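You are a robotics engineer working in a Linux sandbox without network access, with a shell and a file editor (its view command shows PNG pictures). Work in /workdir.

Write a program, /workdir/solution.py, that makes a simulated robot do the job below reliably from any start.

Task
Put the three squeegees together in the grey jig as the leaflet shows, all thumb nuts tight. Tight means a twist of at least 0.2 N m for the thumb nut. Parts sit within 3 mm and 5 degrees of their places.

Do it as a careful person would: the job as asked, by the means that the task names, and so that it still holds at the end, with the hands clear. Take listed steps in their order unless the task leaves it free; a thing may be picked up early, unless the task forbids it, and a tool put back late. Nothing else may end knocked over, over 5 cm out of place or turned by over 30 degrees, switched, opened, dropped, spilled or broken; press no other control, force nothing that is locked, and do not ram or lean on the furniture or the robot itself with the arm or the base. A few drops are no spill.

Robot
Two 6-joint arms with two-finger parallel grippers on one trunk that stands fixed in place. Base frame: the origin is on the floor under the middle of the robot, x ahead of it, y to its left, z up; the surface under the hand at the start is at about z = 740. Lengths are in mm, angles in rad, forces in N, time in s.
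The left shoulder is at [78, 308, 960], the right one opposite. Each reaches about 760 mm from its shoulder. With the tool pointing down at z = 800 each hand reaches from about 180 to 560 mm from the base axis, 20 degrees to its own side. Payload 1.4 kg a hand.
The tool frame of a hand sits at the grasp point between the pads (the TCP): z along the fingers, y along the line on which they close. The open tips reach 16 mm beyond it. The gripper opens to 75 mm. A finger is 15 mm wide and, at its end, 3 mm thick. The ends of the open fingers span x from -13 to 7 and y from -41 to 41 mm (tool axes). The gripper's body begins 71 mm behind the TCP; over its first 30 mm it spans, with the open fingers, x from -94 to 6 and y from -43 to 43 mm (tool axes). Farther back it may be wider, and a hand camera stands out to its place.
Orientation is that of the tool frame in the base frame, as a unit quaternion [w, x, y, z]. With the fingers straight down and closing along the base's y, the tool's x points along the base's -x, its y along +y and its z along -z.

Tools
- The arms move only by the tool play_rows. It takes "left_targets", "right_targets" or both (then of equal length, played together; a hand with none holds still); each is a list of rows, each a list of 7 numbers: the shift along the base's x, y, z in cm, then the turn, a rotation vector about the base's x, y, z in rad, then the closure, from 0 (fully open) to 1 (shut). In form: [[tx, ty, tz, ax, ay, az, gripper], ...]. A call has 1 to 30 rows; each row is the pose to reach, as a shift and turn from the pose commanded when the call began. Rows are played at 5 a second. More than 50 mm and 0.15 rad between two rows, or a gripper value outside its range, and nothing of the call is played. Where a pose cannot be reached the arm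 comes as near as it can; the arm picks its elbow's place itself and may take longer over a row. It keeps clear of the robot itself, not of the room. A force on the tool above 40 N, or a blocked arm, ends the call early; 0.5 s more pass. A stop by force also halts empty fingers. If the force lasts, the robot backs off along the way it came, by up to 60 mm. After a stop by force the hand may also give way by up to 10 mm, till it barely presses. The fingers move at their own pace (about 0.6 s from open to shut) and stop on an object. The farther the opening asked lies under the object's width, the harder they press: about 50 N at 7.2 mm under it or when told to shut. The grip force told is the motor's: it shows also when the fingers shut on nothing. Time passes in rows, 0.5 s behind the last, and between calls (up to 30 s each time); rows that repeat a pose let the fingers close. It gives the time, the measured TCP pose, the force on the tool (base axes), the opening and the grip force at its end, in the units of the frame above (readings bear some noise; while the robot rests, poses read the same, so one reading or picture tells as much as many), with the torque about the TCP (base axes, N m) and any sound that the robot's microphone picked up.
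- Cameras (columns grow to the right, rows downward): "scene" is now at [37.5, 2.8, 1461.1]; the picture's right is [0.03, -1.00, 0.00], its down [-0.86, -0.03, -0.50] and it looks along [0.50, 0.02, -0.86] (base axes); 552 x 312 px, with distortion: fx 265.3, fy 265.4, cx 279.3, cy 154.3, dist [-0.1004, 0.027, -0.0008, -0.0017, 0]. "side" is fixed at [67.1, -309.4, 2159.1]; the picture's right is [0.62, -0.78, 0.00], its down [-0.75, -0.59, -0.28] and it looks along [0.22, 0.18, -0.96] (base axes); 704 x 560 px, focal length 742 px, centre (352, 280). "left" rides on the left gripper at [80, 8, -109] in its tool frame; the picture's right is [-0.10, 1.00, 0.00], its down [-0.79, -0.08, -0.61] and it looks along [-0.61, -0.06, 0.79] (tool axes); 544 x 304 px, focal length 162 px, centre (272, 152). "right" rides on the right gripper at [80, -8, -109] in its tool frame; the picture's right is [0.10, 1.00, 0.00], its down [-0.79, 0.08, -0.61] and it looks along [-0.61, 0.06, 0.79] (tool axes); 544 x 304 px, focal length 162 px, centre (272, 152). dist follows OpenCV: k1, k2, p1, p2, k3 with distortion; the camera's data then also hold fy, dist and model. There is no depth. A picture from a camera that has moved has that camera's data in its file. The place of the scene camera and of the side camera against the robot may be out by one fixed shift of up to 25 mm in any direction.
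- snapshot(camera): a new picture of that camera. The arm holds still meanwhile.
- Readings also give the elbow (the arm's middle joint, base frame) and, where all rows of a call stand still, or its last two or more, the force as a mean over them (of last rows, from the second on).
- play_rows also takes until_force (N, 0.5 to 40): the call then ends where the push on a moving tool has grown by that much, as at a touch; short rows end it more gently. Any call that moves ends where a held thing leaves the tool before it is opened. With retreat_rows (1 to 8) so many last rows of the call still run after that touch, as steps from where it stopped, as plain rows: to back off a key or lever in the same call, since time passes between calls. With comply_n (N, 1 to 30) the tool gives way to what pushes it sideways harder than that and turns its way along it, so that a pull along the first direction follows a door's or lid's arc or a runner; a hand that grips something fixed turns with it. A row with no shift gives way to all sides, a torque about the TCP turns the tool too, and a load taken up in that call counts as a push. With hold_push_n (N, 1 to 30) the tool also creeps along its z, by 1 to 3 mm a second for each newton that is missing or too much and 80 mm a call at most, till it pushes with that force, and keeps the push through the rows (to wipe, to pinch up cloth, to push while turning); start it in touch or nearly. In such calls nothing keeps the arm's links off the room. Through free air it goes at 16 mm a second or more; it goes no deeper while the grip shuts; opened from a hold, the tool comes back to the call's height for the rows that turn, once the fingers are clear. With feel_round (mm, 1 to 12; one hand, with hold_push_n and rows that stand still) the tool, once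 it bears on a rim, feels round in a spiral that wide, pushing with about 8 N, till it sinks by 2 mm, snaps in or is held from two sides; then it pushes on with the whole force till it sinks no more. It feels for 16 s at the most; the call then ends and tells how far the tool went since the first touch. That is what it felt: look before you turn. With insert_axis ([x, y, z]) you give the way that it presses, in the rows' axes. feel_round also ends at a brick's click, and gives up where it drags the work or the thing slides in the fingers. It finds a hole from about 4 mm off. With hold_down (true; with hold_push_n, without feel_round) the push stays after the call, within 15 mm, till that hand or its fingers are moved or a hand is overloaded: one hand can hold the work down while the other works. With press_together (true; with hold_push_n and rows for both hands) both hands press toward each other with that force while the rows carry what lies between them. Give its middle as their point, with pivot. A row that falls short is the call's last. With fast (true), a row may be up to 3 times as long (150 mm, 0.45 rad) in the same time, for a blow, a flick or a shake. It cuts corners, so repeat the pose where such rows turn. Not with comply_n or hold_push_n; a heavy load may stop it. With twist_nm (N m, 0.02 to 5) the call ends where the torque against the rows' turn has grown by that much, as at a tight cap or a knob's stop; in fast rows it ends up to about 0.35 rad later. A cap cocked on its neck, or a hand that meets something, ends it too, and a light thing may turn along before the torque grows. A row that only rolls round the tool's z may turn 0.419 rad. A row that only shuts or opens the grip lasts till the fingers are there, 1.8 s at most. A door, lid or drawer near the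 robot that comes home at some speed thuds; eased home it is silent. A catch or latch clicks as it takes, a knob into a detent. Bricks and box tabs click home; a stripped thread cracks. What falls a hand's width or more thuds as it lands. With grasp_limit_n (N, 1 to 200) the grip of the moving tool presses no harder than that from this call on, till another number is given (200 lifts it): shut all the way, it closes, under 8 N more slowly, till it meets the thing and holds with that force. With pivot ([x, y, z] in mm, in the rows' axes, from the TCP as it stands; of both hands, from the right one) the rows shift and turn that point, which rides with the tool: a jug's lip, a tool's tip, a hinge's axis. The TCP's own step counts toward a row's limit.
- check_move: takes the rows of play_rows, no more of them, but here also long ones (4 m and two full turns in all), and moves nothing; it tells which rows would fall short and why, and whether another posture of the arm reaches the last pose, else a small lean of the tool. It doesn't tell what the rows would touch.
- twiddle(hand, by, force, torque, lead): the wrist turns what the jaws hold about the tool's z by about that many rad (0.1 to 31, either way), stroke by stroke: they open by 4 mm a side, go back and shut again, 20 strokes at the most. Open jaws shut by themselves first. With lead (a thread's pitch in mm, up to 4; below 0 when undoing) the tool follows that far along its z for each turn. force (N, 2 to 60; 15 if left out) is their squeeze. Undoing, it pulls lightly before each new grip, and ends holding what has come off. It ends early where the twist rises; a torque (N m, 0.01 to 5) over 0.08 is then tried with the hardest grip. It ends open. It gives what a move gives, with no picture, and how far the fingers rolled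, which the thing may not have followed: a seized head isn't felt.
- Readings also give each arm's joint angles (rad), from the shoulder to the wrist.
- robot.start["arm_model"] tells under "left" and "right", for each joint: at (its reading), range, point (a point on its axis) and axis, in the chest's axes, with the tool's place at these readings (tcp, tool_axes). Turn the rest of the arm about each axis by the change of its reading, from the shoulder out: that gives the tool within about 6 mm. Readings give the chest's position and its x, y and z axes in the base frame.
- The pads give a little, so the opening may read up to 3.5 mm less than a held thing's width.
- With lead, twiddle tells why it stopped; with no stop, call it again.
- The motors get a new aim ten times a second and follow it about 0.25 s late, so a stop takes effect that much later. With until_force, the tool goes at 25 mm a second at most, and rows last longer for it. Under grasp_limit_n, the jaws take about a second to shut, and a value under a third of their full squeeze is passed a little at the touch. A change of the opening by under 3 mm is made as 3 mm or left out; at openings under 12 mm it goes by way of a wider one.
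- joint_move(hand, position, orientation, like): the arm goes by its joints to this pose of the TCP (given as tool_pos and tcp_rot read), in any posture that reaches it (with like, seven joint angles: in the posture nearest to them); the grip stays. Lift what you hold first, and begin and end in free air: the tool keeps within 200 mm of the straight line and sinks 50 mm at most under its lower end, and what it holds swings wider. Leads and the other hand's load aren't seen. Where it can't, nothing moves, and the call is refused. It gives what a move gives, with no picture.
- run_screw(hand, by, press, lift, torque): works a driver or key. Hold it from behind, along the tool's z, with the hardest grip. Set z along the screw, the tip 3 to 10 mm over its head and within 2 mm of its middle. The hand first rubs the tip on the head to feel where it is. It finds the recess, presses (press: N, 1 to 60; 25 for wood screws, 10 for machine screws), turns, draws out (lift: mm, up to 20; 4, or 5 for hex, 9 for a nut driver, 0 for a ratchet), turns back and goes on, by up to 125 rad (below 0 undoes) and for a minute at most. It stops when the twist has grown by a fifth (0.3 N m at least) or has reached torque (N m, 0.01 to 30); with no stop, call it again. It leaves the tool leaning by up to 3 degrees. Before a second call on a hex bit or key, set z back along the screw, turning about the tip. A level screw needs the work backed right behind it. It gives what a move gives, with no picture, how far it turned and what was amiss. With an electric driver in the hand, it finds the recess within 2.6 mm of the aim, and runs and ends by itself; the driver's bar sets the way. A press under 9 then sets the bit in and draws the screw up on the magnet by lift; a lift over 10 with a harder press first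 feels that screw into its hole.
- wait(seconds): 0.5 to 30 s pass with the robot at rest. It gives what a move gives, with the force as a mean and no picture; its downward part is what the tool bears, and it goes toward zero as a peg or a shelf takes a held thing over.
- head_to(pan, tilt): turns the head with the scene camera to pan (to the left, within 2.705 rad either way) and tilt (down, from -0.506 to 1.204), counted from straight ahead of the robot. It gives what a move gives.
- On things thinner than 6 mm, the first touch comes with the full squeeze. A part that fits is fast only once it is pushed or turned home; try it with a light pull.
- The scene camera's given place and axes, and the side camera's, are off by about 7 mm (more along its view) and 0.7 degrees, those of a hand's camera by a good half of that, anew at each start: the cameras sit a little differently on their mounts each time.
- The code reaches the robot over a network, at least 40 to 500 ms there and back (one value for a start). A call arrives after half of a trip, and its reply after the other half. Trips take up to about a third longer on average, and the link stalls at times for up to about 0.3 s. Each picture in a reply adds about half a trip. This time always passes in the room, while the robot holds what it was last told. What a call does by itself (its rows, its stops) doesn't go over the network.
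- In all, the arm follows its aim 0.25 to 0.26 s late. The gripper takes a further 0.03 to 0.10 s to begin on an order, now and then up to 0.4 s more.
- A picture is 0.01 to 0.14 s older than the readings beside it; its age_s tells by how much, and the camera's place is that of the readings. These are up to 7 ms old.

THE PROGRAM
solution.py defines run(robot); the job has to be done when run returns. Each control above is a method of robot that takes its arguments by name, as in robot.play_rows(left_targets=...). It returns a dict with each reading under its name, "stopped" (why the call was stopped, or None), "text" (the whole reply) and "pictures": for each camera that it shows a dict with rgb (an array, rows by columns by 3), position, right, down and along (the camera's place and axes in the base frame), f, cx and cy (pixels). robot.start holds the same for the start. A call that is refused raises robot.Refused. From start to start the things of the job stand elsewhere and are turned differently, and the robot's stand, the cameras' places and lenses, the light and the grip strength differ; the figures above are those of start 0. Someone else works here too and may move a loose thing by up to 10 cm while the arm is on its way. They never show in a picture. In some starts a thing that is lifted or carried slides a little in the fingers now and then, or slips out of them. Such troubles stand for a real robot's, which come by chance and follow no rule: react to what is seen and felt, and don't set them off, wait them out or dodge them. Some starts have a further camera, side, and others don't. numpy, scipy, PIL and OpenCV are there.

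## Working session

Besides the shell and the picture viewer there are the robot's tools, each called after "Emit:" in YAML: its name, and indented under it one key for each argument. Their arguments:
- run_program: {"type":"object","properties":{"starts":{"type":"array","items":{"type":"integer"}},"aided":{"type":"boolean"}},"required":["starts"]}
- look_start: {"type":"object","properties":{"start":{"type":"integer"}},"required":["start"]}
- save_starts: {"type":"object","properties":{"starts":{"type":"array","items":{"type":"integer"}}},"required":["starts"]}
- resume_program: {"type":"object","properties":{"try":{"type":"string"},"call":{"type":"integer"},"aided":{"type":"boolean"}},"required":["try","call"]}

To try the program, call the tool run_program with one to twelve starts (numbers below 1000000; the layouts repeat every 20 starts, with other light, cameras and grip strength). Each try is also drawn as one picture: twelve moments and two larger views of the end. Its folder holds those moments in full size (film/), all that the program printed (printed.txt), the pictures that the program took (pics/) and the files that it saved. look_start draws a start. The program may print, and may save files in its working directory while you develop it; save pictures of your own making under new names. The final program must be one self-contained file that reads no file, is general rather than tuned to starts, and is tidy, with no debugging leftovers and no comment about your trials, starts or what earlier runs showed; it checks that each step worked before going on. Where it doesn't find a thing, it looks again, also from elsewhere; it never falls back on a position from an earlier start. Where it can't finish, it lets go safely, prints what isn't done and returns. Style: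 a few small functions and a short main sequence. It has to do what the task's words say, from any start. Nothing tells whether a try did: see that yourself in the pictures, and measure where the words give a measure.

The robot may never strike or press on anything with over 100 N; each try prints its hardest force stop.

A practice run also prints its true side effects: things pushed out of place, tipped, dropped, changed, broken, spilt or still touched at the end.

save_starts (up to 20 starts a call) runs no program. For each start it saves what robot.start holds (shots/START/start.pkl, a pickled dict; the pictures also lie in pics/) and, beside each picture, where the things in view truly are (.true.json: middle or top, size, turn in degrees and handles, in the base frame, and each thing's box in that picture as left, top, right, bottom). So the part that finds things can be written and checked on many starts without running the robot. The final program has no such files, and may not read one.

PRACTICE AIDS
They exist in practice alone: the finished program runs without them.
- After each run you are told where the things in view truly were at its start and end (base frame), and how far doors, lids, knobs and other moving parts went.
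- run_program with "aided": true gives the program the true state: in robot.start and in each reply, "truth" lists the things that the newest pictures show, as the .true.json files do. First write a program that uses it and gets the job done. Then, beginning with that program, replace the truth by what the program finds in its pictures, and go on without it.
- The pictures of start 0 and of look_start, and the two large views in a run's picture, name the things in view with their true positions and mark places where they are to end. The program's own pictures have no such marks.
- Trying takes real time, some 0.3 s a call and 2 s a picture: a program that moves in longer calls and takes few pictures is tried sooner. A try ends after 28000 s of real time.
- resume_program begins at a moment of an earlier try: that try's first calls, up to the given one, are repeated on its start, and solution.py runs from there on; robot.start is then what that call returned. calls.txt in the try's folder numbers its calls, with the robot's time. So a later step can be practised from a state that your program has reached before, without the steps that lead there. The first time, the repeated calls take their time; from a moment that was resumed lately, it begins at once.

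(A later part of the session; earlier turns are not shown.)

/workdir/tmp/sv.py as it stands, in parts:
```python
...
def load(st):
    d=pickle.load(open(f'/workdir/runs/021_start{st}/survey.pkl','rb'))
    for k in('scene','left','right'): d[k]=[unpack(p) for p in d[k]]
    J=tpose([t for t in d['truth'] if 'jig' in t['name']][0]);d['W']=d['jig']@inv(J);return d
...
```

View /workdir/tmp/m.png

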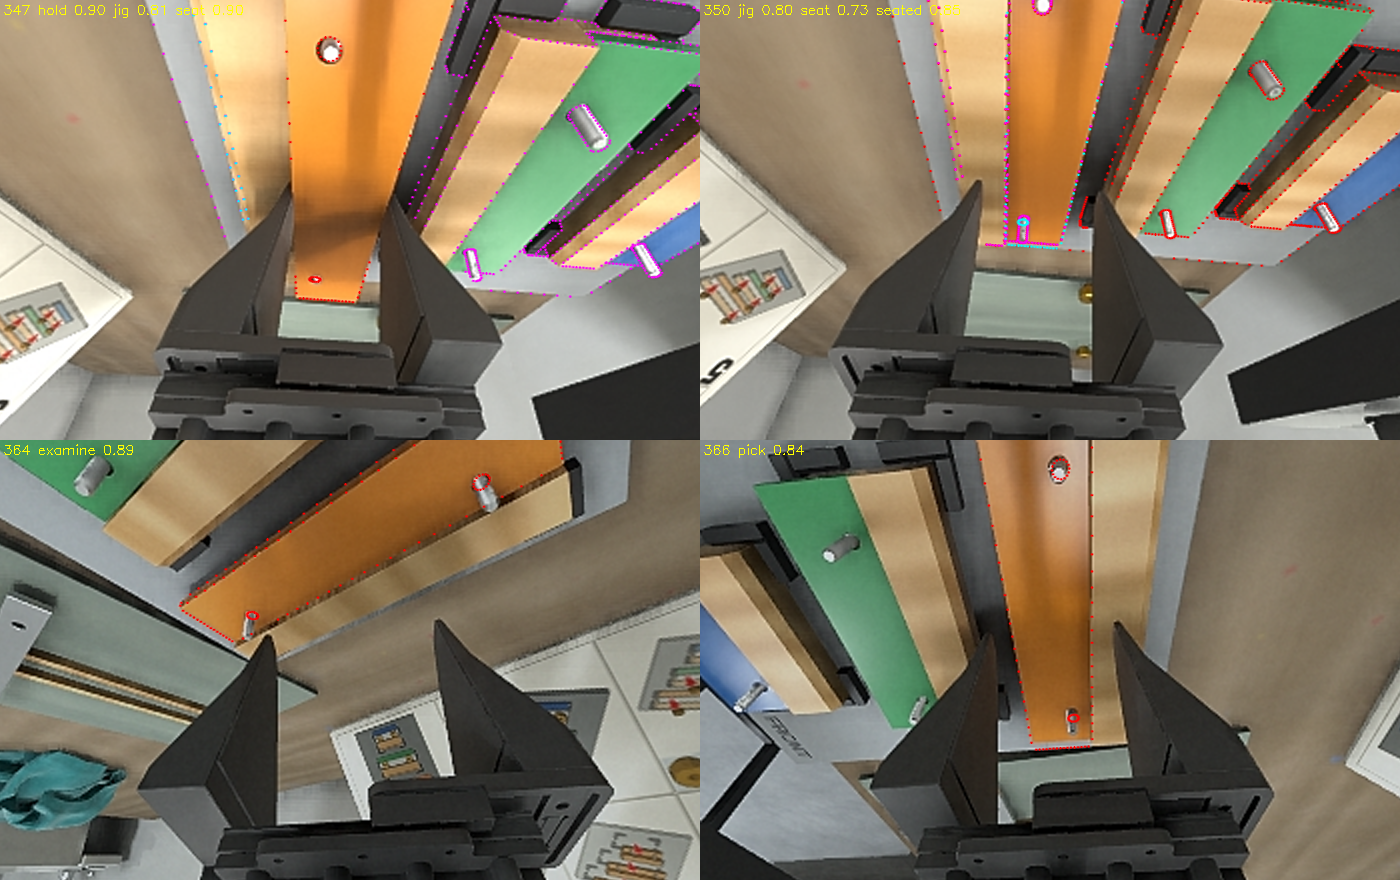

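```bash
cd /workdir && for s in 209 208; do sed -n '/place long handle/,/CHECKPOINT/p' runs/036_start$s/log.txt | grep -v 'drag\|settled\|spotted' | tail -14 | cut -c1-170; done; sed -n '/place long rubber/,/CHECKPOINT/p' runs/036_start209/log.txt | grep -v 'drag\|settled\|spotted' | tail -12| cut -c1-170;  sed -n '/place long bar/,/TROUBLE/p' runs/036_start209/log.txt | grep -v 'drag\|settled\|spotted' | head -32| cut -c1-170
```

```text
  lowered [-0.3 0.7 5.8 | 0.3 -0.4 -0.2] [ 0.4  0.3 -1.4] True
   ~242 hold long handle 0.95 [0.1 -0.1 -0.4 | -0.2 0.5 -0.1] 
   ~242 jig  0.72 [1.1 -1.0 -0.5 | 0.1 0.0 -0.2] 
   ~242 seat  0.0 [0.0 0.0 0.0 | 0.0 -0.0 0.0] 
  down 2.67 7.4 [-2.6 0.2 5.4 | -0.3 1.5 -0.2]
  lowered [0.3 -0.5 2.1 | -0.1 -0.2 -0.1] [-1.2  0.6 -1.3] True
   ~249 hold long handle 0.98 [0.3 -0.1 -0.4 | -0.4 -0.4 -0.1] 
   ~249 jig  0.74 [-0.6 0.2 0.0 | -0.1 -0.0 0.1] 
   ~249 seat  0.0 [-0.0 0.0 0.0 | -0.0 -0.0 -0.0] 
  down 0.44 2.2 [0.2 0.2 1.1 | 0.0 -0.8 -0.1]
   ~252 jig  0.77 [0.8 0.0 0.1 | 0.2 0.0 -0.3] 
   ~252 seat  0.94 [0.0 0.2 0.0 | 0.0 0.0 -0.1] 
   ~252 seated long handle 0.94 [-0.1 0.0 0.4 | 0.2 0.3 0.0] 
CHECKPOINT 253
   ~216 jig  0.73 [0.1 -0.4 0.4 | -0.0 -0.2 0.0] 
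   ~216 seat  0.0 [-0.0 0.0 0.0 | 0.0 0.0 0.0] 
   ~218 hold long handle 0.76 [0.2 0.2 0.1 | 0.1 0.0 0.1] 
   ~218 jig  0.71 [0.3 0.3 1.1 | 0.1 -0.3 0.1] 
   ~218 seat  0.0 [0.0 -0.0 0.0 | 0.0 0.0 -0.0] 
  lowered [0.9 -0.4 0.7 | 0.2 -0.1 -0.1] [ 1.7 -0.5  2.8] True
   ~224 hold long handle 0.75 [0.1 0.2 0.1 | -0.2 0.4 0.1] 
   ~224 jig  0.7 [-0.3 -0.8 -0.4 | -0.0 0.0 -0.1] 
   ~224 seat  0.0 [0.0 0.0 0.0 | -0.0 -0.0 0.0] 
  down 0.72 0.8 [0.5 0.4 0.5 | -0.0 0.2 0.0]
   ~227 jig  0.76 [-0.3 1.2 0.2 | -0.0 0.2 0.1] 
   ~227 seat  0.83 [0.1 0.1 0.1 | 0.0 -0.0 0.0] 
   ~227 seated long handle 0.85 [-0.1 -0.0 -0.0 | -0.2 -0.3 0.0] 
CHECKPOINT 228
   ~335 seat  0.93 [0.0 0.3 0.0 | 0.0 0.0 -0.1] 
  lowered [0.5 0.4 1.7 | 0.0 -0.1 0.1] [1.  1.4 1.8] True
   ~339 hold long rubber 0.74 [-2.8 0.1 -1.0 | 0.2 -0.4 -0.0] 
   ~339 jig  0.66 [-0.3 -0.5 0.0 | 0.2 0.3 0.1] 
   ~339 seat  0.93 [-0.0 0.5 0.0 | 0.0 -0.0 0.0] 
  down 2.19 13.6 [-2.2 -0.1 13.1 | 0.1 -0.3 -0.1]
   ~342 jig  0.68 [0.2 1.0 0.4 | 0.0 -0.1 -0.2] 
   ~342 seat  0.72 [1.2 0.2 0.2 | 0.0 0.0 -0.0] 
   ~342 seated long rubber 0.79 [-0.1 0.8 4.5 | 0.1 0.6 -0.0] 
  lowered [0.8 -0.9 5.4 | -0.2 0.1 -0.1] [-1.7 -1.3  0.5] True
  pressed 2.5
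CHECKPOINT 348
== place long bar t 592.6
jig (371.1 -19.7 740.0 y-91.2 t0.0 0.0) 0.76
   ~430 examine long bar 0.79 [5.5 5.9 7.5 | -0.3 0.5 -0.1] (332.1 -318.5 756.5 y89.9 t-0.3 0.5)
 plan right (332.1 -314.5 771.0 y-90.1 t0.0 -10.0) (456.0 -25.5 785.5 y88.8 t-0.0 -10.0) 0.43
   ~432 pick long bar 0.81 [0.6 -1.2 1.1 | -0.0 -0.8 -0.0] 
   ~436 pick long bar 0.83 [-0.9 0.3 -0.5 | -0.0 -0.3 0.2] 
  lowered [0.7 -1.1 0.3 | -0.0 0.0 -0.4] [ 0.1 -1.2 -0.8] False
  gripped 0.4 20.8 [-0.6 1.1 -0.6 | 0.0 -0.1 0.4]
   ~442 hold long bar 0.84 [-0.7 -0.1 -0.3 | 0.0 0.2 0.0] 
   ~442 jig  0.77 [-1.9 -0.2 0.5 | 0.1 0.2 -0.0] 
   ~442 seat  0.98 [-0.0 0.3 0.0 | 0.0 0.0 0.0] 
   ~444 hold long bar 0.86 [0.4 -0.1 -0.4 | 0.0 0.6 0.1] 
   ~444 jig  0.73 [-0.0 -0.2 0.1 | -0.1 0.0 0.0] 
   ~444 seat  1.0 [-0.0 0.4 0.0 | 0.0 -0.0 0.0] 
  lowered [-0.7 0.6 0.2 | 0.2 0.0 0.0] [-3.4 -1.8 -0.7] False
   ~447 hold long bar 0.78 [1.0 -0.2 -0.3 | 0.0 0.7 0.0] 
   ~447 jig  0.73 [1.1 0.4 0.5 | 0.2 -0.0 -0.1] 
   ~447 seat  0.98 [-0.0 0.2 -0.1 | 0.0 0.0 -0.0] 
  down 1.42 5.3 [1.2 0.7 5.1 | 0.4 0.1 0.1]
   ~450 jig  0.64 [-0.7 0.6 0.3 | 0.0 0.0 -0.1] 
   ~450 seat  0.36 [0.2 1.3 -0.0 | 0.0 -0.0 -0.6] 
   ~450 seated long bar 0.73 [-0.6 1.1 2.9 | -0.1 0.4 1.0] 
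TROUBLE the long bar does not sit in its place
== place long bar t 631.3
jig (370.7 -19.5 740.0 y-91.0 t-0.0 0.0) 0.7
   ~459 examine long bar 0.56 [-1.7 11.9 19.8 | -3.8 -4.4 2.4] (464.1 -21.7 768.8 y92.5 t-3.9 -4.3)
 plan left (463.0 -18.8 783.5 y-88.2 t3.9 -5.7) (455.8 -16.9 785.4 y-91.0 t-0.0 -10.0) 0.33
   ~461 pick long bar 0.44 [0.8 4.1 5.8 | -0.1 0.0 -2.4] 
TROUBLE the long bar is not where it was
== place long bar t 651.8
jig (370.7 -19.5 740.0 y-91.0 t-0.0 0.0) 0.7
   ~470 examine long bar 0.61 [-8.9 11.1 17.5 | 1.3 2.3 178.9] (464.9 -28.9 766.5 y-91.1 t1.5 -0.9)
```

```bash
cd /workdir && python3 tmp/sh.py 036_start209 447 450 459 461 k=2 c=2 crop=100,20,450,260 raw=1
```

```text
4
```

View /workdir/tmp/m.png

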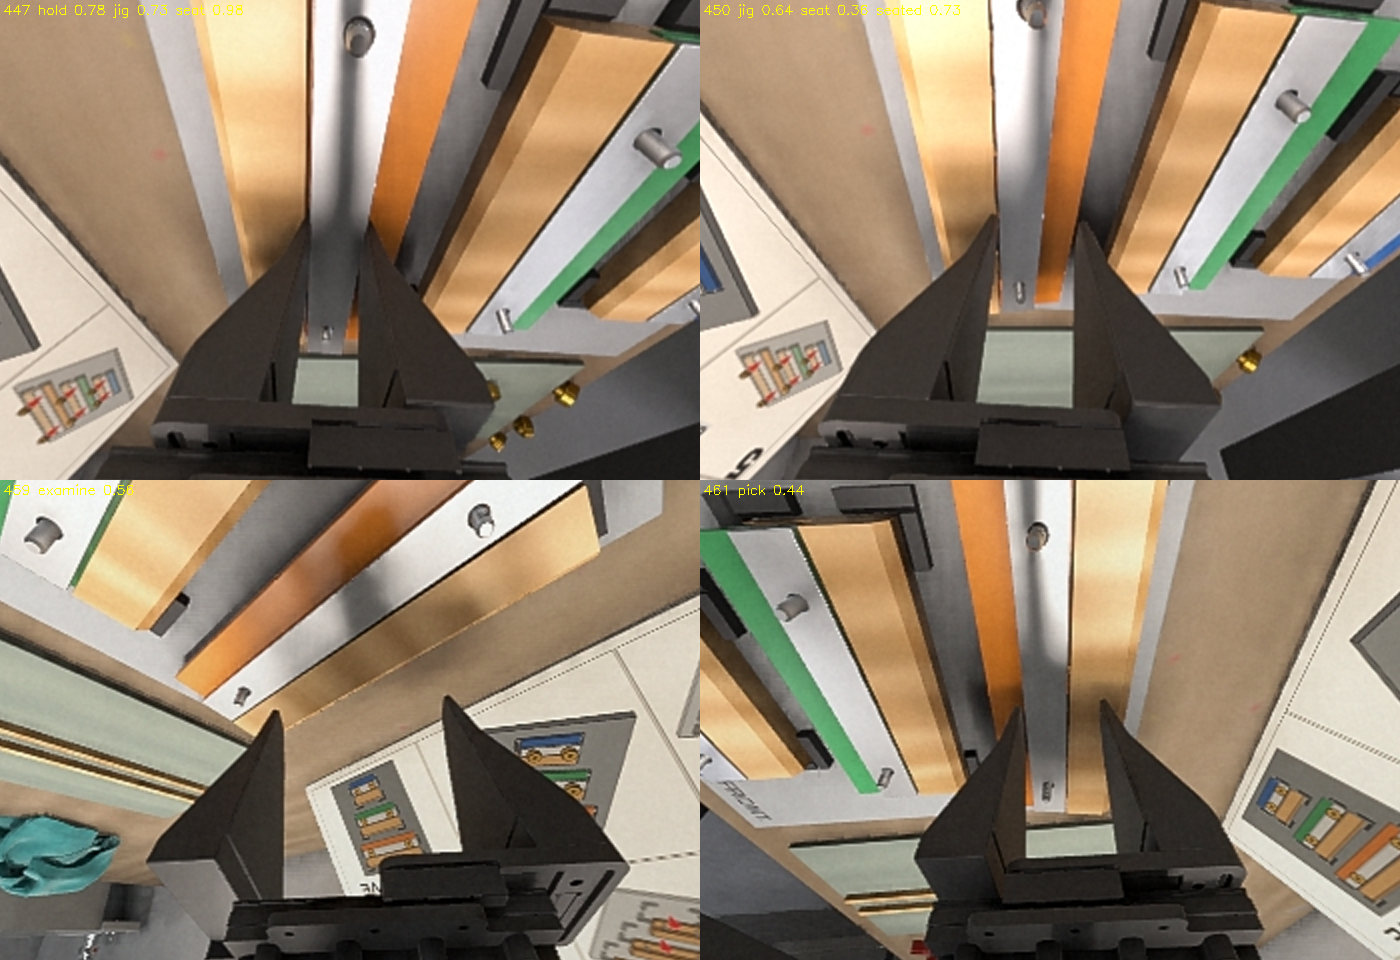

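```bash
cd /workdir && sed -n '/tighten short squeegee.s right/,$p' runs/036_start206/log.txt | grep -v 'drag\|settled\|spotted' | tail -50| cut -c1-170; sed -n '/tighten short squeegee.s right/,/CHECK/p' runs/036_start203/log.txt | grep -v 'drag\|settled\|spotted\|step' | tail -30| cut -c1-170
```

```text
== tighten short squeegee's right nut t 878.3
   ~604 jig  0.66 [-2.8 -1.1 -0.9 | -0.2 0.7 0.2] 
   ~604 seat  0.57 [0.0 0.1 0.1 | 0.0 0.0 -0.0] 
   ~606 jig  0.64 [-0.7 -0.7 0.1 | 0.1 -0.1 0.2] 
   ~606 seat  0.56 [0.0 -0.0 0.0 | 0.0 0.0 0.1] 
  lowered [0.7 -0.6 1.4 | 0.2 -0.3 0.1] [ 1.  -0.2  1.2] False
TROUBLE a place is out of the right arm's reach
== tighten short squeegee's right nut t 900.1
   ~615 jig  0.65 [-0.1 0.5 0.3 | 0.1 0.1 -0.1] 
   ~615 seat  0.55 [-0.0 -0.0 -0.0 | 0.0 0.0 -0.0] 
   ~617 jig  0.65 [0.4 -0.0 -0.2 | -0.1 -0.0 0.0] 
   ~617 seat  0.55 [0.0 0.1 -0.0 | 0.0 0.0 0.2] 
  lowered [0.4 0.4 -0.2 | -0.2 -0.0 0.1] [ 0.5 -0.2  1.6] False
TROUBLE a place is out of the right arm's reach
== tighten short squeegee's right nut t 915.9
   ~626 jig  0.65 [-0.4 -0.2 0.2 | 0.1 0.0 0.1] 
   ~626 seat  0.58 [-0.1 -0.0 -0.0 | 0.0 0.0 -0.1] 
   ~628 jig  0.67 [0.3 -0.1 -0.1 | -0.0 -0.0 -0.1] 
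   ~628 seat  0.58 [0.0 -0.0 0.1 | 0.0 0.0 0.0] 
  lowered [0.0 -0.7 0.3 | 0.3 0.1 -0.1] [0.7 0.2 1.1] False
TROUBLE a place is out of the right arm's reach
== tighten short squeegee's right nut t 932.0
   ~637 jig  0.65 [0.3 0.7 0.1 | -0.0 -0.0 -0.1] 
   ~637 seat  0.57 [0.1 0.1 -0.0 | 0.0 0.0 0.1] 
   ~639 jig  0.64 [-0.3 -0.3 -0.3 | 0.0 0.1 -0.0] 
   ~639 seat  0.54 [0.0 -0.0 -0.0 | 0.0 0.0 -0.1] 
  lowered [-0.4 -0.1 0.6 | -0.2 0.1 -0.1] [ 0.3 -0.9  0.2] False
TROUBLE a place is out of the right arm's reach
== tighten short squeegee's right nut t 948.1
   ~648 jig  0.65 [-0.4 -0.1 0.1 | -0.0 -0.0 0.0] 
   ~648 seat  0.57 [-0.1 0.1 -0.0 | 0.0 0.0 -0.0] 
   ~650 jig  0.66 [0.1 -0.2 0.1 | -0.1 0.0 0.1] 
   ~650 seat  0.54 [-0.1 0.0 0.1 | 0.0 0.0 -0.1] 
  lowered [0.8 0.2 0.2 | -0.1 -0.3 -0.1] [-0.8  0.8 -0.1] False
TROUBLE a place is out of the right arm's reach
== tighten short squeegee's right nut t 964.0
   ~659 jig  0.64 [-0.4 0.2 0.4 | 0.2 -0.0 -0.0] 
   ~659 seat  0.52 [-0.0 -0.1 -0.0 | 0.0 0.0 -0.2] 
   ~661 jig  0.63 [1.3 0.3 -0.6 | -0.1 -0.0 -0.1] 
   ~661 seat  0.55 [0.0 0.0 0.0 | 0.0 0.0 -0.0] 
  lowered [-0.7 -0.4 0.0 | -0.1 -0.2 0.0] [-0.5  0.4  0.4] False
TROUBLE a place is out of the right arm's reach
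   ~653 seat  0.54 [0.8 0.2 -0.7 | -0.0 -0.1 -0.0] 
  lowered [0.2 0.3 0.3 | 0.1 -0.2 -0.0] [-0.8 -0.7  0.1] False
TROUBLE a place is out of the left arm's reach
== tighten short squeegee's right nut t 1153.0
   ~658 jig  0.6 [0.5 -0.3 -0.1 | 0.0 0.0 -0.1] 
   ~658 seat  0.56 [0.6 0.3 -0.6 | -0.0 -0.1 0.2] 
   ~660 jig  0.61 [-0.4 0.4 -0.0 | 0.0 -0.0 0.1] 
   ~660 seat  0.58 [0.6 0.3 -0.7 | -0.0 -0.1 0.1] 
  lowered [-0.6 -0.3 0.0 | 0.1 -0.1 0.2] [ 0.3 -0.4  0.1] False
TROUBLE a place is out of the left arm's reach
== tighten short squeegee's right nut t 1163.5
   ~665 jig  0.62 [0.4 -0.0 0.1 | -0.0 -0.1 -0.2] 
   ~665 seat  0.56 [-0.5 0.0 -0.4 | -0.0 -0.0 -0.2] 
   ~667 jig  0.61 [-0.6 -0.1 0.4 | -0.1 0.1 0.1] 
   ~667 seat  0.51 [0.2 0.3 -0.5 | -0.0 -0.1 0.3] 
  lowered [0.0 0.2 0.1 | -0.1 0.1 -0.3] [-0.2  0.4 -0.8] False
  stroke 25 24 0.01 -0.01 [-1.5 -0.3  2. ] False
  stroke 25 24 0.02 0.02 [-0.3  1.3  0.5] False
  stroke 25 24 -0.01 0.01 [-1.9  0.6  5.9] False
  stroke 25 24 -0.02 0.05 [-1.2  0.4  3.8] False
  stroke 25 24 0.0 0.04 [-1.8  1.1  4.4] False
  stroke 25 24 0.0 0.02 [-2.1  0.1  1.7] False
  stroke 25 24 0.0 0.02 [-1.7  0.9  4.9] False
  stroke 25 24 0.03 0.01 [-1.6  1.1  2.7] False
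  stroke 25 24 -0.01 -0.01 [-2.1  1.7  2.2] False
  stroke 25 23 0.03 -0.1 [-0.2 -1.1  0.5] True
   ~738 jig  0.69 [0.5 -1.4 1.3 | -0.1 0.3 -0.4] 
   ~738 seat  0.57 [-0.3 0.4 -0.1 | -0.0 -0.0 -0.3] 
   ~738 seated short squeegee's right nut 0.77 [-0.0 -0.2 0.7 | 0.1 0.9 -0.0] 
CHECKPOINT 739
```

```bash
cd /workdir && for s in 202 203; do echo "#### $s"; sed -n '/place short squeegee.s left/,$p' runs/036_start$s/log.txt | grep '^==\|examine\|stopover\| plan\|TROUB\|gripped' | grep -v tighten | sed "s/squeegee's //" | cut -c1-150 | tail -48; done
```

```text
#### 202
 stopover left (360.1 538.7 774.1 y57.7 t3.1 -2.6) (305.2 25.8 755.4 y-51.1 t0.1 -0.0) (304.5 26.6 777.0 y-51.1 t0.1 5.0) 0.04
  gripped -0.2 25.0 [-0.1 0.1 0.2 | -0.0 0.0 0.0]
== place short right nut t 958.4
   ~590 examine short right nut 0.52 [-0.4 0.2 4.7 | 8.1 -3.6 0.1] (231.6 354.2 753.7 y-0.1 t8.1 -3.6)
 stopover left (230.7 351.8 775.2 y60.3 t0.9 6.2) (305.2 25.8 755.4 y-31.1 t0.1 -0.0) (305.9 25.4 777.0 y-31.0 t0.1 15.0) 0.23
  gripped 0.1 24.6 [0.3 0.0 0.4 | 0.1 -0.2 -0.0]
== place short right nut t 990.0
   ~610 examine short right nut 0.92 [-2.8 -2.1 -1.2 | 0.1 -0.6 0.0] (377.2 373.9 747.8 y0.0 t0.1 -0.6)
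 plan left (375.2 373.9 767.8 y0.0 t0.0 -0.0) (275.2 94.9 795.9 y-51.1 t0.1 -0.0) 0.0
  gripped 0.6 24.8 [-0.6 -0.2 -0.5 | -0.2 0.1 0.1]
== place medium left nut t 1246.1
   ~729 examine medium left nut 0.83 [-4.3 -1.1 0.9 | 3.5 -4.3 0.0] (475.7 314.9 749.9 y-0.1 t3.5 -4.3)
 plan left (473.7 314.9 769.9 y-0.1 t0.0 -0.0) (371.3 172.6 796.0 y-31.1 t0.1 -0.0) 0.0
  gripped -0.3 24.8 [1.0 -0.2 1.2 | -0.0 -0.2 -0.2]
== place medium right nut t 1493.8
   ~842 examine medium right nut 0.27 [2.9 -3.6 14.2 | -80.3 74.7 67.4] (456.9 204.4 763.2 y-87.8 t136.9 2.3)
   ~847 examine medium right nut 0.23 [4.8 -6.5 7.4 | -96.2 71.0 67.4] (454.8 203.5 756.4 y-68.3 t-142.0 5.6)
   ~852 examine medium right nut 0.43 [-23.8 9.6 24.5 | 2.7 45.6 -1.1] (434.2 211.6 773.5 y0.0 t2.7 45.6)
   ~855 examine medium right nut 0.72 [7.7 9.5 6.7 | 116.1 10.2 -128.2] (211.7 297.5 755.7 y-175.4 t-4.0 84.3)
 stopover left (204.5 296.3 766.9 y9.5 t0.0 30.6) (305.5 26.1 767.9 y-149.0 t29.6 -86.4) (308.5 33.9 778.3 y-111.1 t0.0 25.0) 1.34
TROUBLE a place is out of the left arm's reach
== place medium right nut t 1540.3
   ~866 examine medium right nut 0.24 [3.0 1.4 -3.9 | -3.8 4.9 -0.0] (459.0 207.4 745.1 y-0.2 t-3.8 4.9)
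   ~871 examine medium right nut 0.38 [2.7 -7.3 10.1 | -83.2 71.7 66.4] (452.7 202.7 759.1 y-71.7 t-131.5 11.3)
   ~876 examine medium right nut 0.3 [-6.4 4.0 3.4 | -3.8 36.2 26.5] (451.6 206.0 752.4 y29.2 t5.4 35.6)
   ~879 examine medium right nut 0.09 [-7.2 -5.6 6.3 | -7.7 47.1 -19.2] (450.8 174.4 755.3 y-28.6 t-19.0 43.6)
   ~882 examine medium right nut 0.73 [7.8 9.4 6.3 | 116.3 9.8 -128.4] (211.8 297.4 755.3 y-175.5 t-3.8 84.3)
 stopover left (204.6 296.2 766.4 y9.2 t-0.0 30.6) (305.5 26.2 767.9 y-155.2 t34.4 -85.1) (308.5 34.0 778.2 y-111.2 t0.1 25.0) 1.34
TROUBLE a place is out of the left arm's reach
== place medium right nut t 1598.4
   ~896 examine medium right nut 0.25 [9.0 8.1 14.3 | 125.5 19.1 -112.3] (463.0 212.1 763.3 y22.9 t-130.7 6.4)
   ~901 examine medium right nut 0.38 [1.6 -6.6 12.2 | -81.6 75.0 67.4] (451.6 203.4 761.2 y-87.3 t137.7 2.5)
   ~906 examine medium right nut 0.43 [-23.2 7.9 23.1 | -7.7 45.7 -20.2] (434.8 209.9 772.1 y-29.1 t-18.8 42.1)
   ~909 examine medium right nut 0.69 [8.8 9.3 5.1 | 129.6 7.7 -117.3] (212.8 297.3 754.1 y3.2 t131.3 4.1)
 stopover left (206.2 296.5 762.8 y7.2 t-0.0 34.3) (305.6 26.1 771.3 y69.0 t142.7 -0.1) (308.5 33.5 778.8 y-111.1 t0.0 25.0) 1.54
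  gripped 0.1 24.3 [0.1 0.5 1.6 | -0.1 0.1 -0.0]
== place medium right nut t 1661.1
   ~932 examine medium right nut 0.66 [6.1 -12.4 10.5 | -83.6 34.6 108.7] (330.1 41.6 759.5 y125.7 t-6.0 74.1)
 stopover right (318.7 53.8 771.2 y-47.0 t0.0 -24.3) (305.5 26.2 756.7 y-31.2 t0.1 -10.0) (308.3 24.4 776.8 y-31.2 t0.1 40.0) 2.21
TROUBLE the medium right nut is not where it was
== place medium right nut t 1694.9
   ~952 examine medium right nut 0.73 [-3.0 -4.3 8.1 | -10.8 10.6 34.4] (307.0 25.7 757.1 y33.8 t-7.2 13.1)
 stopover right (307.9 28.3 778.4 y54.5 t-2.2 9.8) (305.7 26.2 755.4 y48.8 t-0.0 -0.1) (303.8 24.1 776.7 y48.8 t-0.0 -5.1) 0.11
  gripped 0.7 24.4 [0.2 -0.3 -0.8 | -0.3 -0.1 -0.0]
== place medium right nut t 1741.8
   ~980 examine medium right nut 0.67 [-4.5 7.4 16.7 | 67.4 84.6 -57.7] (327.5 65.4 765.7 y111.5 t-133.0 9.9)
 stopover right (331.0 47.1 770.8 y100.8 t0.0 -36.4) (305.7 26.2 759.1 y-31.2 t0.1 -30.0) (304.7 26.8 778.4 y-31.2 t0.1 35.0) 2.22
TROUBLE the fingers do not get down to the medium right nut
#### 203
== place short left nut t 783.6
   ~491 examine short left nut 0.76 [7.4 6.8 5.8 | 122.9 2.1 -129.7] (297.4 452.8 754.8 y-179.5 t-1.1 86.9)
 stopover left (279.2 452.1 763.2 y1.9 t0.0 -31.9) (300.0 -11.7 758.2 y-132.1 t-0.0 -20.1) (299.6 -12.1 778.3 y-132.1 t-0.0 34.9) 1.95
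  gripped 0.9 24.4 [-0.6 -0.4 0.8 | 0.1 0.3 0.1]
== place short left nut t 825.4
   ~512 examine short left nut 0.98 [-2.8 1.7 3.6 | 3.9 -1.8 -0.0] (403.2 499.7 752.6 y-0.1 t3.9 -1.8)
 plan left (401.3 499.1 772.6 y19.9 t0.0 -0.0) (273.0 117.4 796.0 y-32.1 t-0.1 0.0) 0.0
  gripped -0.3 24.8 [0.8 -1.8 0.8 | 0.1 0.0 -0.0]
== place short right nut t 1086.4
   ~618 examine short right nut 1.0 [-3.6 2.8 1.0 | 2.7 -1.9 0.0] (320.4 320.8 750.0 y-0.0 t2.7 -1.9)
 plan left (318.4 320.8 770.0 y-0.0 t-0.0 -0.0) (271.5 57.7 796.1 y-52.0 t-0.0 -0.0) 0.0
  gripped 2.5 24.4 [-0.2 -0.5 -2.1 | -0.1 0.1 0.2]
TROUBLE a place is out of the left arm's reach
TROUBLE a place is out of the left arm's reach
== place medium left nut t 1374.5
   ~746 examine medium left nut 0.94 [-1.7 3.4 3.8 | 8.9 4.5 -149.2] (488.3 501.4 752.8 y-149.6 t-1.5 7.2)
 plan left (485.2 499.6 772.3 y30.4 t-0.0 -10.0) (367.3 133.5 795.5 y-12.1 t-0.0 -10.0) 0.18
  gripped 2.4 24.6 [0.4 0.1 -1.4 | 0.1 0.3 0.0]
== place medium right nut t 1670.1
   ~883 examine medium right nut 1.0 [-1.2 2.0 0.7 | -0.6 -3.1 30.7] (406.8 276.0 749.7 y30.7 t-1.4 -2.8)
 plan left (404.8 276.3 769.7 y-9.3 t0.0 -0.0) (365.5 34.0 796.0 y-32.2 t-0.0 0.0) 0.0
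  gripped 0.6 24.4 [-0.4 0.4 -0.6 | -0.1 0.1 -0.1]
== place long left nut t 1936.6
   ~999 examine long left nut 0.63 [11.5 0.3 0.7 | -37.4 46.6 79.8] (569.5 504.3 749.7 y90.4 t6.1 54.2)
 stopover left (570.3 510.5 766.4 y-97.8 t0.0 25.4) (300.6 -11.9 761.5 y-112.1 t-0.0 -50.0) (302.5 -7.3 778.6 y-112.2 t-0.0 30.0) 2.14
  gripped -1.2 24.4 [0.1 0.7 0.8 | 0.0 0.1 -0.0]
== place long left nut t 1985.6
   ~1022 examine long left nut 0.7 [-8.9 -14.1 5.2 | -27.7 29.6 61.7] (297.1 -24.1 754.2 y61.3 t-8.3 37.6)
 stopover left (300.2 -12.4 772.1 y-104.8 t0.0 -18.5) (300.4 -11.7 755.6 y-112.3 t-0.0 -0.0) (299.7 -13.3 777.2 y-112.3 t-0.0 20.0) 0.68
  gripped -0.5 24.4 [0.5 -0.4 1.2 | 0.4 -0.0 0.1]
== place long left nut t 2039.1
   ~1048 examine long left nut 0.72 [1.6 8.2 0.4 | 61.9 54.2 -87.5] (285.6 -53.8 749.4 y-110.0 t-7.8 72.4)
 stopover right (282.3 -71.4 760.4 y79.5 t-0.0 -32.8) (300.4 -11.7 755.6 y-32.3 t-0.0 0.0) (304.8 -14.4 775.9 y-32.3 t-0.1 40.0) 2.31
TROUBLE the long left nut is not where it was
== place long left nut t 2062.4
   ~1061 examine long left nut 0.67 [0.5 7.9 1.2 | 59.9 47.2 -81.7] (284.5 -54.1 750.2 y-86.4 t10.2 68.1)
 stopover right (281.8 -71.6 761.8 y81.0 t0.0 -33.8) (300.4 -11.7 755.6 y-32.3 t-0.1 0.0) (304.1 -14.0 776.4 y-32.3 t-0.1 35.0) 2.06
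TROUBLE the fingers do not get down to the long left nut
== place long left nut t 2094.5
   ~1081 examine long left nut 0.74 [1.6 8.2 0.2 | 59.9 54.5 -86.9] (285.6 -53.8 749.2 y-109.3 t-8.7 71.3)
 stopover right (282.9 -71.3 760.5 y81.3 t-0.0 -31.8) (300.4 -11.7 755.6 y-32.3 t-0.0 0.0) (304.8 -14.4 775.9 y-32.3 t-0.1 40.0) 2.26
  gripped 4.4 24.6 [-4.8 -0.2 -0.1 | -0.2 0.2 -0.3]
== place long left nut t 2139.4
   ~1113 examine long left nut 0.66 [-6.0 23.8 -0.4 | 19.6 -4.0 -0.0] (302.0 -4.2 748.6 y-0.7 t19.7 -3.9)
 stopover right (300.5 -11.6 769.0 y78.6 t-0.0 -10.0) (300.4 -11.7 755.6 y47.7 t-0.0 0.0) (300.3 -11.8 777.3 y47.7 t-0.0 10.0) 0.17
  gripped 2.4 24.6 [-0.6 -0.8 -1.6 | -0.4 -0.3 0.2]
```

```bash
cd /workdir && sed -n '/CHECKPOINT 165/,/place short rubber/p' runs/036_start200/log.txt | grep -v 'drag\|settled\|spotted\|jig\|seat' | cut -c1-170 | head -50; for s in 204 208; do echo "#### $s"; sed -n '/place short squeegee.s left/,$p' runs/036_start$s/log.txt | grep '^==\|examine\|stopover\| plan\|TROUB\|gripped' | grep -v tighten | sed "s/squeegee's //" | cut -c1-150 | tail -34; done
```

```text
CHECKPOINT 165
== place long handle t 194.5
STOP 172 stopped in row 4 (left hand): the arm was blocked; the commanded pose is now the measured one
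TROUBLE stopped in row 4 (left hand): the arm was blocked; the commanded pose is now the measured one
== place long handle t 207.1
   ~178 examine long handle 0.78 [3.9 -5.2 3.6 | -1.0 1.9 176.5] (639.0 334.2 752.6 y-90.5 t1.2 0.7)
 stopover left (619.0 404.4 783.9 y-0.5 t0.0 -25.0) (440.0 158.0 749.0 y-87.2 t0.0 0.0) (416.0 226.9 780.3 y2.8 t-0.0 -25.0) 1.06
   ~183 pick long handle 0.88 [0.9 -0.6 -0.9 | 0.7 0.8 -0.0] 
   ~185 pick long handle 0.91 [1.0 0.3 1.1 | 0.1 -0.1 -0.1] 
   ~188 pick long handle 0.88 [0.6 0.1 0.0 | 0.2 0.0 -0.0] 
  lowered [1.6 0.5 2.3 | 0.2 -0.2 -0.0] [0.4 0.3 0.6] False
  gripped 2.8 4.7 [0.8 -0.4 -2.9 | -0.3 -0.2 0.3]
STOP 192 stopped in row 1 (left hand): the held thing left the tool; the commanded pose is now the measured one
TROUBLE stopped in row 1 (left hand): the held thing left the tool; the commanded pose is now the measured one
== place long handle t 233.7
   ~201 examine long handle 0.84 [4.7 -4.6 3.1 | -0.7 1.3 175.7] (634.4 337.0 752.1 y-91.3 t0.8 0.5)
 stopover left (612.9 267.4 783.9 y-1.3 t-0.0 -20.0) (440.0 158.0 749.0 y-87.2 t0.0 0.0) (423.4 87.1 780.8 y2.8 t0.0 -20.0) 0.71
   ~206 pick long handle 0.78 [0.8 -0.4 -0.2 | 0.7 0.6 0.1] 
   ~208 pick long handle 0.77 [2.3 0.6 1.0 | 0.4 0.2 -0.3] 
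   ~210 pick long handle 0.81 [0.4 0.1 0.2 | 0.0 -0.1 -0.0] 
  lowered [0.7 0.5 1.8 | -0.0 -0.1 -0.0] [-0.4  0.3 -0.5] False
  gripped 1.9 4.7 [0.6 -0.1 -1.7 | -0.1 0.0 0.0]
STOP 214 stopped in row 3 (left hand): the held thing left the tool; the commanded pose is now the measured one
TROUBLE stopped in row 3 (left hand): the held thing left the tool; the commanded pose is now the measured one
== place long handle t 266.5
STOP 222 stopped in row 3 (left hand): the arm was blocked; the commanded pose is now the measured one
TROUBLE stopped in row 3 (left hand): the arm was blocked; the commanded pose is now the measured one
== place long handle t 278.7
   ~228 examine long handle 0.84 [4.3 -6.3 2.6 | -0.9 1.5 175.9] (626.1 328.6 751.6 y-91.1 t1.0 0.6)
 stopover left (604.8 259.0 783.4 y-1.1 t0.0 -20.0) (440.0 158.0 749.0 y-87.2 t0.0 0.0) (423.5 87.1 780.8 y2.8 t0.0 -20.0) 0.68
   ~233 pick long handle 0.8 [0.4 -0.3 0.4 | 0.8 0.6 -0.1] 
   ~235 pick long handle 0.75 [2.6 0.1 0.5 | 0.2 0.1 -0.2] 
   ~239 pick long handle 0.8 [-0.3 0.0 0.1 | 0.1 0.0 0.1] 
  lowered [1.4 -0.4 2.6 | -0.1 -0.3 -0.1] [-0.3 -0.4 -0.2] False
  gripped 3.0 4.7 [-0.4 -0.8 -2.7 | -0.3 0.1 0.1]
  lowered [5.5 -2.6 17.1 | -0.5 0.2 -0.0] [-1.   0.8 -0.8] True
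== place long handle t 312.5
   ~253 examine long handle 0.79 [-0.0 2.0 8.8 | 6.9 0.9 176.1] (440.0 155.7 757.8 y-87.8 t0.7 -4.5)
 plan left (452.4 164.6 781.1 y-88.2 t0.9 -34.5) (509.5 -25.3 779.7 y-87.2 t-0.0 -30.0) 1.88
   ~255 pick long handle 0.86 [0.1 -0.6 0.4 | -0.4 -0.0 -0.1] 
   ~259 pick long handle 0.8 [1.3 -1.0 -0.3 | -0.3 0.0 -0.1] 
   ~261 pick long handle 0.82 [0.3 -0.2 -0.0 | -0.1 -0.1 -0.1] 
  lowered [0.9 -0.2 0.4 | -0.1 -0.1 -0.2] [-0.9 -0.3  2.5] False
  gripped 0.9 29.4 [-1.1 0.5 -1.0 | 0.1 0.3 0.2]
   ~266 hold long handle 0.8 [-0.6 0.2 -0.5 | 1.2 0.6 0.7] 
   ~268 hold long handle 0.78 [-0.6 0.2 -0.5 | 1.2 0.5 0.7] 
  lowered [0.4 -0.1 1.3 | -0.1 -0.1 0.0] [-0.4 -0.1 -0.6] False
   ~271 hold long handle 0.81 [-0.7 0.1 -0.6 | 1.0 0.8 0.6] 
  down 0.31 0.8 [0.1 0.0 0.6 | -0.3 0.1 -0.2]
CHECKPOINT 275
#### 204
  gripped 2.6 24.5 [-0.3 -0.1 -2.6 | -0.1 0.2 0.1]
== place medium left nut t 1340.3
   ~838 examine medium left nut 0.65 [2.8 8.1 1.0 | 69.0 83.8 -53.5] (420.8 254.1 750.0 y96.0 t136.7 6.0)
 stopover left (424.2 238.6 757.0 y102.5 t0.0 -17.7) (293.5 -6.8 761.2 y-114.8 t0.1 -49.9) (295.1 -3.2 778.0 y-114.6 t0.1 35.1) 1.86
  gripped 2.5 24.2 [-1.6 1.5 -0.0 | -0.2 -0.4 0.2]
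== place medium left nut t 1382.8
   ~864 examine medium left nut 0.9 [-7.5 -2.1 4.0 | -1.3 0.4 -0.0] (558.5 271.9 753.0 y-0.0 t-1.3 0.4)
 plan left (555.0 271.9 772.5 y-0.0 t0.0 -10.0) (367.4 136.4 795.5 y-34.7 t0.1 -10.1) 0.17
  gripped 1.0 25.0 [-0.2 -0.6 -0.8 | -0.2 -0.0 0.2]
== place medium right nut t 1641.4
   ~988 examine medium right nut 0.57 [8.1 -15.7 6.7 | -83.3 47.8 96.2] (328.1 10.3 755.7 y121.0 t0.5 81.8)
 stopover left (320.0 23.9 766.7 y-59.6 t-0.0 -16.8) (293.4 -6.6 759.1 y-114.8 t0.1 -29.9) (293.9 -5.6 778.4 y-114.7 t0.1 35.1) 1.29
TROUBLE stopped in row 1 (left hand): the force on the tool passed its limit at 42 N (the readings are from after the stop); the commanded pose is now
== place medium right nut t 1661.6
   ~1001 examine medium right nut 0.64 [0.6 4.8 12.0 | 64.9 68.7 -68.2] (320.6 30.8 761.0 y-87.8 t-0.8 87.2)
 stopover right (321.6 12.5 769.3 y93.2 t0.0 -32.2) (293.3 -6.6 757.9 y-34.8 t0.1 -20.1) (293.8 -6.9 778.0 y-34.7 t0.1 34.9) 1.98
TROUBLE the fingers do not get down to the medium right nut
== place medium right nut t 1695.5
   ~1023 examine medium right nut 0.63 [8.3 -16.9 7.2 | -82.3 53.7 89.6] (328.3 9.1 756.2 y117.4 t2.7 85.3)
 stopover left (322.0 23.4 766.7 y-65.9 t0.0 -15.3) (293.3 -6.3 761.2 y-14.9 t0.1 -50.1) (286.8 -4.6 778.8 y-14.8 t0.1 19.9) 0.54
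TROUBLE stopped in row 1 (left hand): the force on the tool passed its limit at 46 N (the readings are from after the stop); the commanded pose is now
== place medium right nut t 1717.1
   ~1036 examine medium right nut 0.67 [-2.1 6.1 13.8 | 66.0 67.2 -70.0] (319.9 32.1 762.8 y-88.4 t0.4 86.6)
 stopover right (320.2 13.3 770.7 y91.1 t0.0 -36.6) (293.4 -6.5 756.6 y-34.8 t0.1 -10.1) (296.1 -8.4 776.8 y-34.7 t0.1 39.9) 2.53
TROUBLE the fingers do not get down to the medium right nut
== place medium right nut t 1750.4
   ~1057 examine medium right nut 0.61 [3.2 -3.9 0.5 | 13.5 3.3 -93.8] (323.2 22.1 749.5 y-93.7 t6.1 10.8)
 stopover right (320.2 17.3 770.4 y65.8 t-2.0 -7.2) (293.4 -6.3 755.3 y45.2 t-0.1 -0.1) (292.6 -7.1 777.0 y45.2 t-0.1 4.9) 0.07
  gripped 3.1 20.2 [1.3 1.0 -3.3 | 0.3 -0.3 -0.3]
TROUBLE the medium right nut is not in the fingers
== place medium right nut t 1784.9
   ~1079 examine medium right nut 0.65 [-7.1 12.2 19.0 | 53.2 73.8 -56.4] (314.9 32.2 768.0 y-66.1 t4.1 86.1)
 stopover right (320.9 14.4 776.0 y108.7 t-0.0 -36.2) (293.8 -6.5 756.6 y-34.8 t0.1 -10.1) (296.5 -8.3 776.8 y-34.7 t0.1 39.9) 2.55
TROUBLE the fingers do not get down to the medium right nut
#### 208
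== place short right nut t 998.2
   ~621 examine short right nut 0.75 [-3.4 4.5 3.4 | 0.0 0.1 0.0] (296.6 326.5 752.4 y0.0 t0.0 0.1)
 plan left (294.6 326.5 772.4 y0.0 t0.0 -0.0) (287.4 -76.3 795.9 y-48.1 t0.0 -0.0) 0.0
  gripped 0.4 24.6 [0.7 -0.4 -0.5 | -0.1 0.0 0.0]
TROUBLE a place is out of the right arm's reach
== place medium left nut t 1284.2
   ~753 examine medium left nut 0.78 [-4.1 4.1 3.1 | -0.4 5.9 -59.5] (341.9 188.1 752.1 y-59.7 t-3.1 4.7)
 plan left (340.0 188.7 772.1 y-19.7 t-0.0 -0.0) (379.7 6.9 796.0 y-48.1 t0.0 -0.0) 0.0
  gripped -0.2 24.6 [0.2 0.7 0.2 | -0.1 -0.1 0.1]
== place medium right nut t 1552.8
   ~868 examine medium right nut 0.67 [-4.2 0.4 5.1 | -51.0 74.6 56.1] (313.8 376.4 754.1 y80.7 t9.0 85.4)
 stopover left (318.9 390.0 765.0 y69.5 t0.0 30.7) (314.0 50.2 758.0 y-48.1 t0.0 20.0) (311.4 53.1 775.8 y-48.1 t0.0 -35.0) 1.84
TROUBLE the medium right nut is not where it was
== place medium right nut t 1573.3
   ~877 examine medium right nut 0.66 [1.7 3.0 -2.7 | -40.7 26.7 89.3] (319.7 379.0 746.3 y90.8 t-8.6 42.7)
 stopover left (317.3 388.6 764.7 y103.9 t-0.0 23.6) (314.0 50.2 755.5 y-48.1 t0.0 -0.0) (310.3 54.2 775.6 y-48.1 t0.0 -20.0) 0.85
  gripped -0.1 24.6 [0.2 -1.0 1.2 | 0.1 -0.1 0.0]
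== place medium right nut t 1607.3
   ~896 examine medium right nut 0.77 [2.7 1.9 3.3 | -44.4 21.8 115.2] (294.7 109.9 752.3 y120.3 t-2.7 41.0)
 stopover left (287.4 120.5 769.7 y-55.5 t0.0 -21.1) (314.0 50.2 755.5 y31.9 t-0.0 -0.0) (315.4 51.1 777.0 y31.9 t-0.0 20.0) 0.75
TROUBLE the fingers do not get down to the medium right nut
== place medium right nut t 1633.2
   ~914 examine medium right nut 0.66 [-2.8 10.0 3.0 | 5.0 6.4 -91.8] (289.2 118.0 752.0 y-92.0 t-1.0 7.2)
 plan right (287.4 117.1 772.0 y28.0 t0.0 -0.0) (382.2 -95.6 796.0 y31.9 t-0.0 -0.0) 0.01
  gripped 1.5 25.2 [0.3 -0.1 -1.9 | -0.2 0.1 -0.3]
TROUBLE the medium right nut does not show in the fingers
== place medium right nut t 1686.5
   ~943 examine medium right nut 0.62 [-2.8 14.5 0.9 | 51.8 56.9 -66.4] (289.2 124.5 749.9 y-69.6 t9.4 71.3)
 stopover left (291.0 113.1 764.0 y-81.0 t-0.0 16.8) (314.0 50.1 758.0 y-48.0 t0.0 20.0) (311.4 53.0 775.8 y-48.1 t0.0 -35.0) 1.28
TROUBLE the medium right nut is not where it was
== place medium right nut t 1707.1
   ~953 examine medium right nut 0.7 [-4.4 14.3 4.8 | 43.7 49.5 -79.2] (287.6 124.3 753.8 y-90.7 t-4.1 60.1)
 stopover left (288.5 113.0 769.8 y-85.5 t-0.0 20.2) (314.0 50.2 756.7 y-48.1 t0.0 10.0) (310.6 54.0 775.7 y-48.1 t0.0 -30.0) 1.11
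  gripped 0.2 24.6 [0.2 -0.5 -0.0 | -0.1 -0.2 -0.0]
```

```bash
cd /workdir && ls shots | tr '\n' ' '; ls shots/12/pics; python3 - <<'E'
import json,glob
for s in range(12,20):
    T={}
    for f in sorted(glob.glob(f'shots/{s}/pics/*.true.json')):
        d=json.load(open(f))
        d=d if isinstance(d,list) else d.get('things',d)
        for t in d:
            T[(t['name'],tuple(round(x) for x in t.get('centre',t.get('top',[0,0,0]))))]=t
    print(s,' | '.join('%s %d,%d,%d y%d'%(''.join(w[0] for w in k[0].split()),*k[1],t.get('yaw',0)) for k,t in T.items()))
E
```

```text
0 1 10 11 12 13 14 15 16 17 18 19 2 20 21 22 23 24 25 26 27 28 29 3 30 31 32 33 34 35 36 37 38 39 4 5 6 7 8 9 000_left.json
000_left.png
000_left.true.json
000_right.json
000_right.png
000_right.true.json
000_scene.json
000_scene.png
000_scene.true.json
000_side.json
000_side.png
000_side.true.json
12 sj 450,100,752 y-90 | lsh 578,464,766 y-92 | osr 598,-226,760 y-91 | lcb 395,-223,759 y-91 | msh 498,395,766 y-90 | gsr 530,-225,760 y-91 | mcb 345,-222,759 y-91 | ssh 411,395,766 y-90 | bsr 462,-224,760 y-91 | scb 295,-221,759 y-91 | tn 356,506,757 y118 | tn 260,303,753 y87 | tn 344,365,757 y27 | tn 287,349,757 y-62 | tn 481,513,757 y-71 | tn 571,250,753 y1
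13 sj 500,0,752 y-90 | lsh 630,311,766 y-86 | osr 637,-319,760 y-93 | lcb 434,-308,759 y-93 | msh 543,305,766 y-86 | gsr 569,-315,760 y-93 | mcb 384,-306,759 y-93 | ssh 445,335,766 y171 | bsr 501,-312,760 y-93 | scb 334,-303,759 y-93 | tn 447,444,753 y4 | tn 454,263,757 y-2 | tn 378,401,757 y109 | tn 434,206,757 y-89 | tn 558,187,757 y-62 | tn 360,183,757 y103
14 sj 500,0,752 y-90 | lsh 629,294,766 y-90 | osr 641,-311,760 y-85 | lcb 438,-328,759 y-85 | msh 542,294,766 y-90 | gsr 573,-316,760 y-85 | mcb 389,-332,759 y-85 | ssh 455,295,766 y-90 | bsr 505,-322,760 y-85 | scb 339,-337,759 y-85 | tn 306,280,753 y90 | tn 484,184,757 y116 | tn 528,406,757 y-26 | tn 432,412,757 y-46 | tn 398,284,757 y-170 | tn 309,212,750 y0
15 sj 500,0,752 y-90 | lsh 636,373,766 y-103 | osr 629,-309,760 y-91 | lcb 426,-307,759 y-91 | msh 534,291,766 y-94 | gsr 561,-308,760 y-91 | mcb 376,-306,759 y-91 | ssh 447,297,766 y-94 | bsr 493,-307,760 y-91 | scb 326,-306,759 y-91 | tn 446,377,757 y-164 | tn 346,416,757 y-84 | tn 312,214,757 y20 | tn 645,180,757 y141 | tn 379,168,752 y-33 | tn 595,148,753 y-5
16 sj 500,-50,752 y-90 | lsh 632,258,766 y-90 | osr 638,-353,760 y-90 | lcb 435,-352,759 y-90 | msh 548,359,766 y86 | gsr 570,-353,760 y-90 | mcb 385,-352,759 y-90 | ssh 458,259,766 y-90 | bsr 502,-352,760 y-90 | scb 335,-351,759 y-90 | tn 439,383,757 y177 | tn 311,335,750 y136 | tn 414,142,757 y73 | tn 365,289,757 y125 | tn 491,152,757 y40 | tn 388,236,757 y172
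17 sj 500,0,752 y-90 | lsh 665,333,766 y127 | osr 651,-297,760 y-88 | lcb 448,-303,759 y-88 | msh 536,290,766 y-89 | gsr 583,-299,760 y-88 | mcb 398,-305,759 y-88 | ssh 449,289,766 y-89 | bsr 515,-301,760 y-88 | scb 348,-307,759 y-88 | tn 382,302,757 y94 | tn 325,260,757 y50 | tn 365,425,753 y4 | tn 380,212,757 y171 | tn 476,170,757 y-73 | tn 337,163,757 y86
18 sj 450,-50,752 y-90 | lsh 639,297,763 y93 | osr 584,-338,760 y-93 | lcb 382,-327,759 y-93 | msh 498,245,766 y-90 | gsr 516,-334,760 y-93 | mcb 332,-324,759 y-93 | ssh 411,245,766 y-90 | bsr 448,-331,760 y-93 | scb 282,-322,759 y-93 | tn 477,356,757 y-171 | tn 430,328,757 y71 | tn 266,202,752 y149 | tn 376,361,757 y-8 | tn 297,315,757 y-172 | tn 314,390,753 y180
19 sj 450,-50,752 y-90 | lsh 578,252,766 y-87 | osr 596,-339,760 y-87 | lcb 393,-350,759 y-87 | msh 492,248,766 y-87 | gsr 528,-343,760 y-87 | mcb 343,-353,759 y-87 | ssh 405,244,766 y-87 | bsr 460,-346,760 y-87 | scb 293,-355,759 y-87 | tn 405,384,748 y94 | tn 473,356,757 y-19 | tn 278,127,757 y11 | tn 417,134,757 y164 | tn 488,143,757 y14 | tn 247,230,753 y96
```

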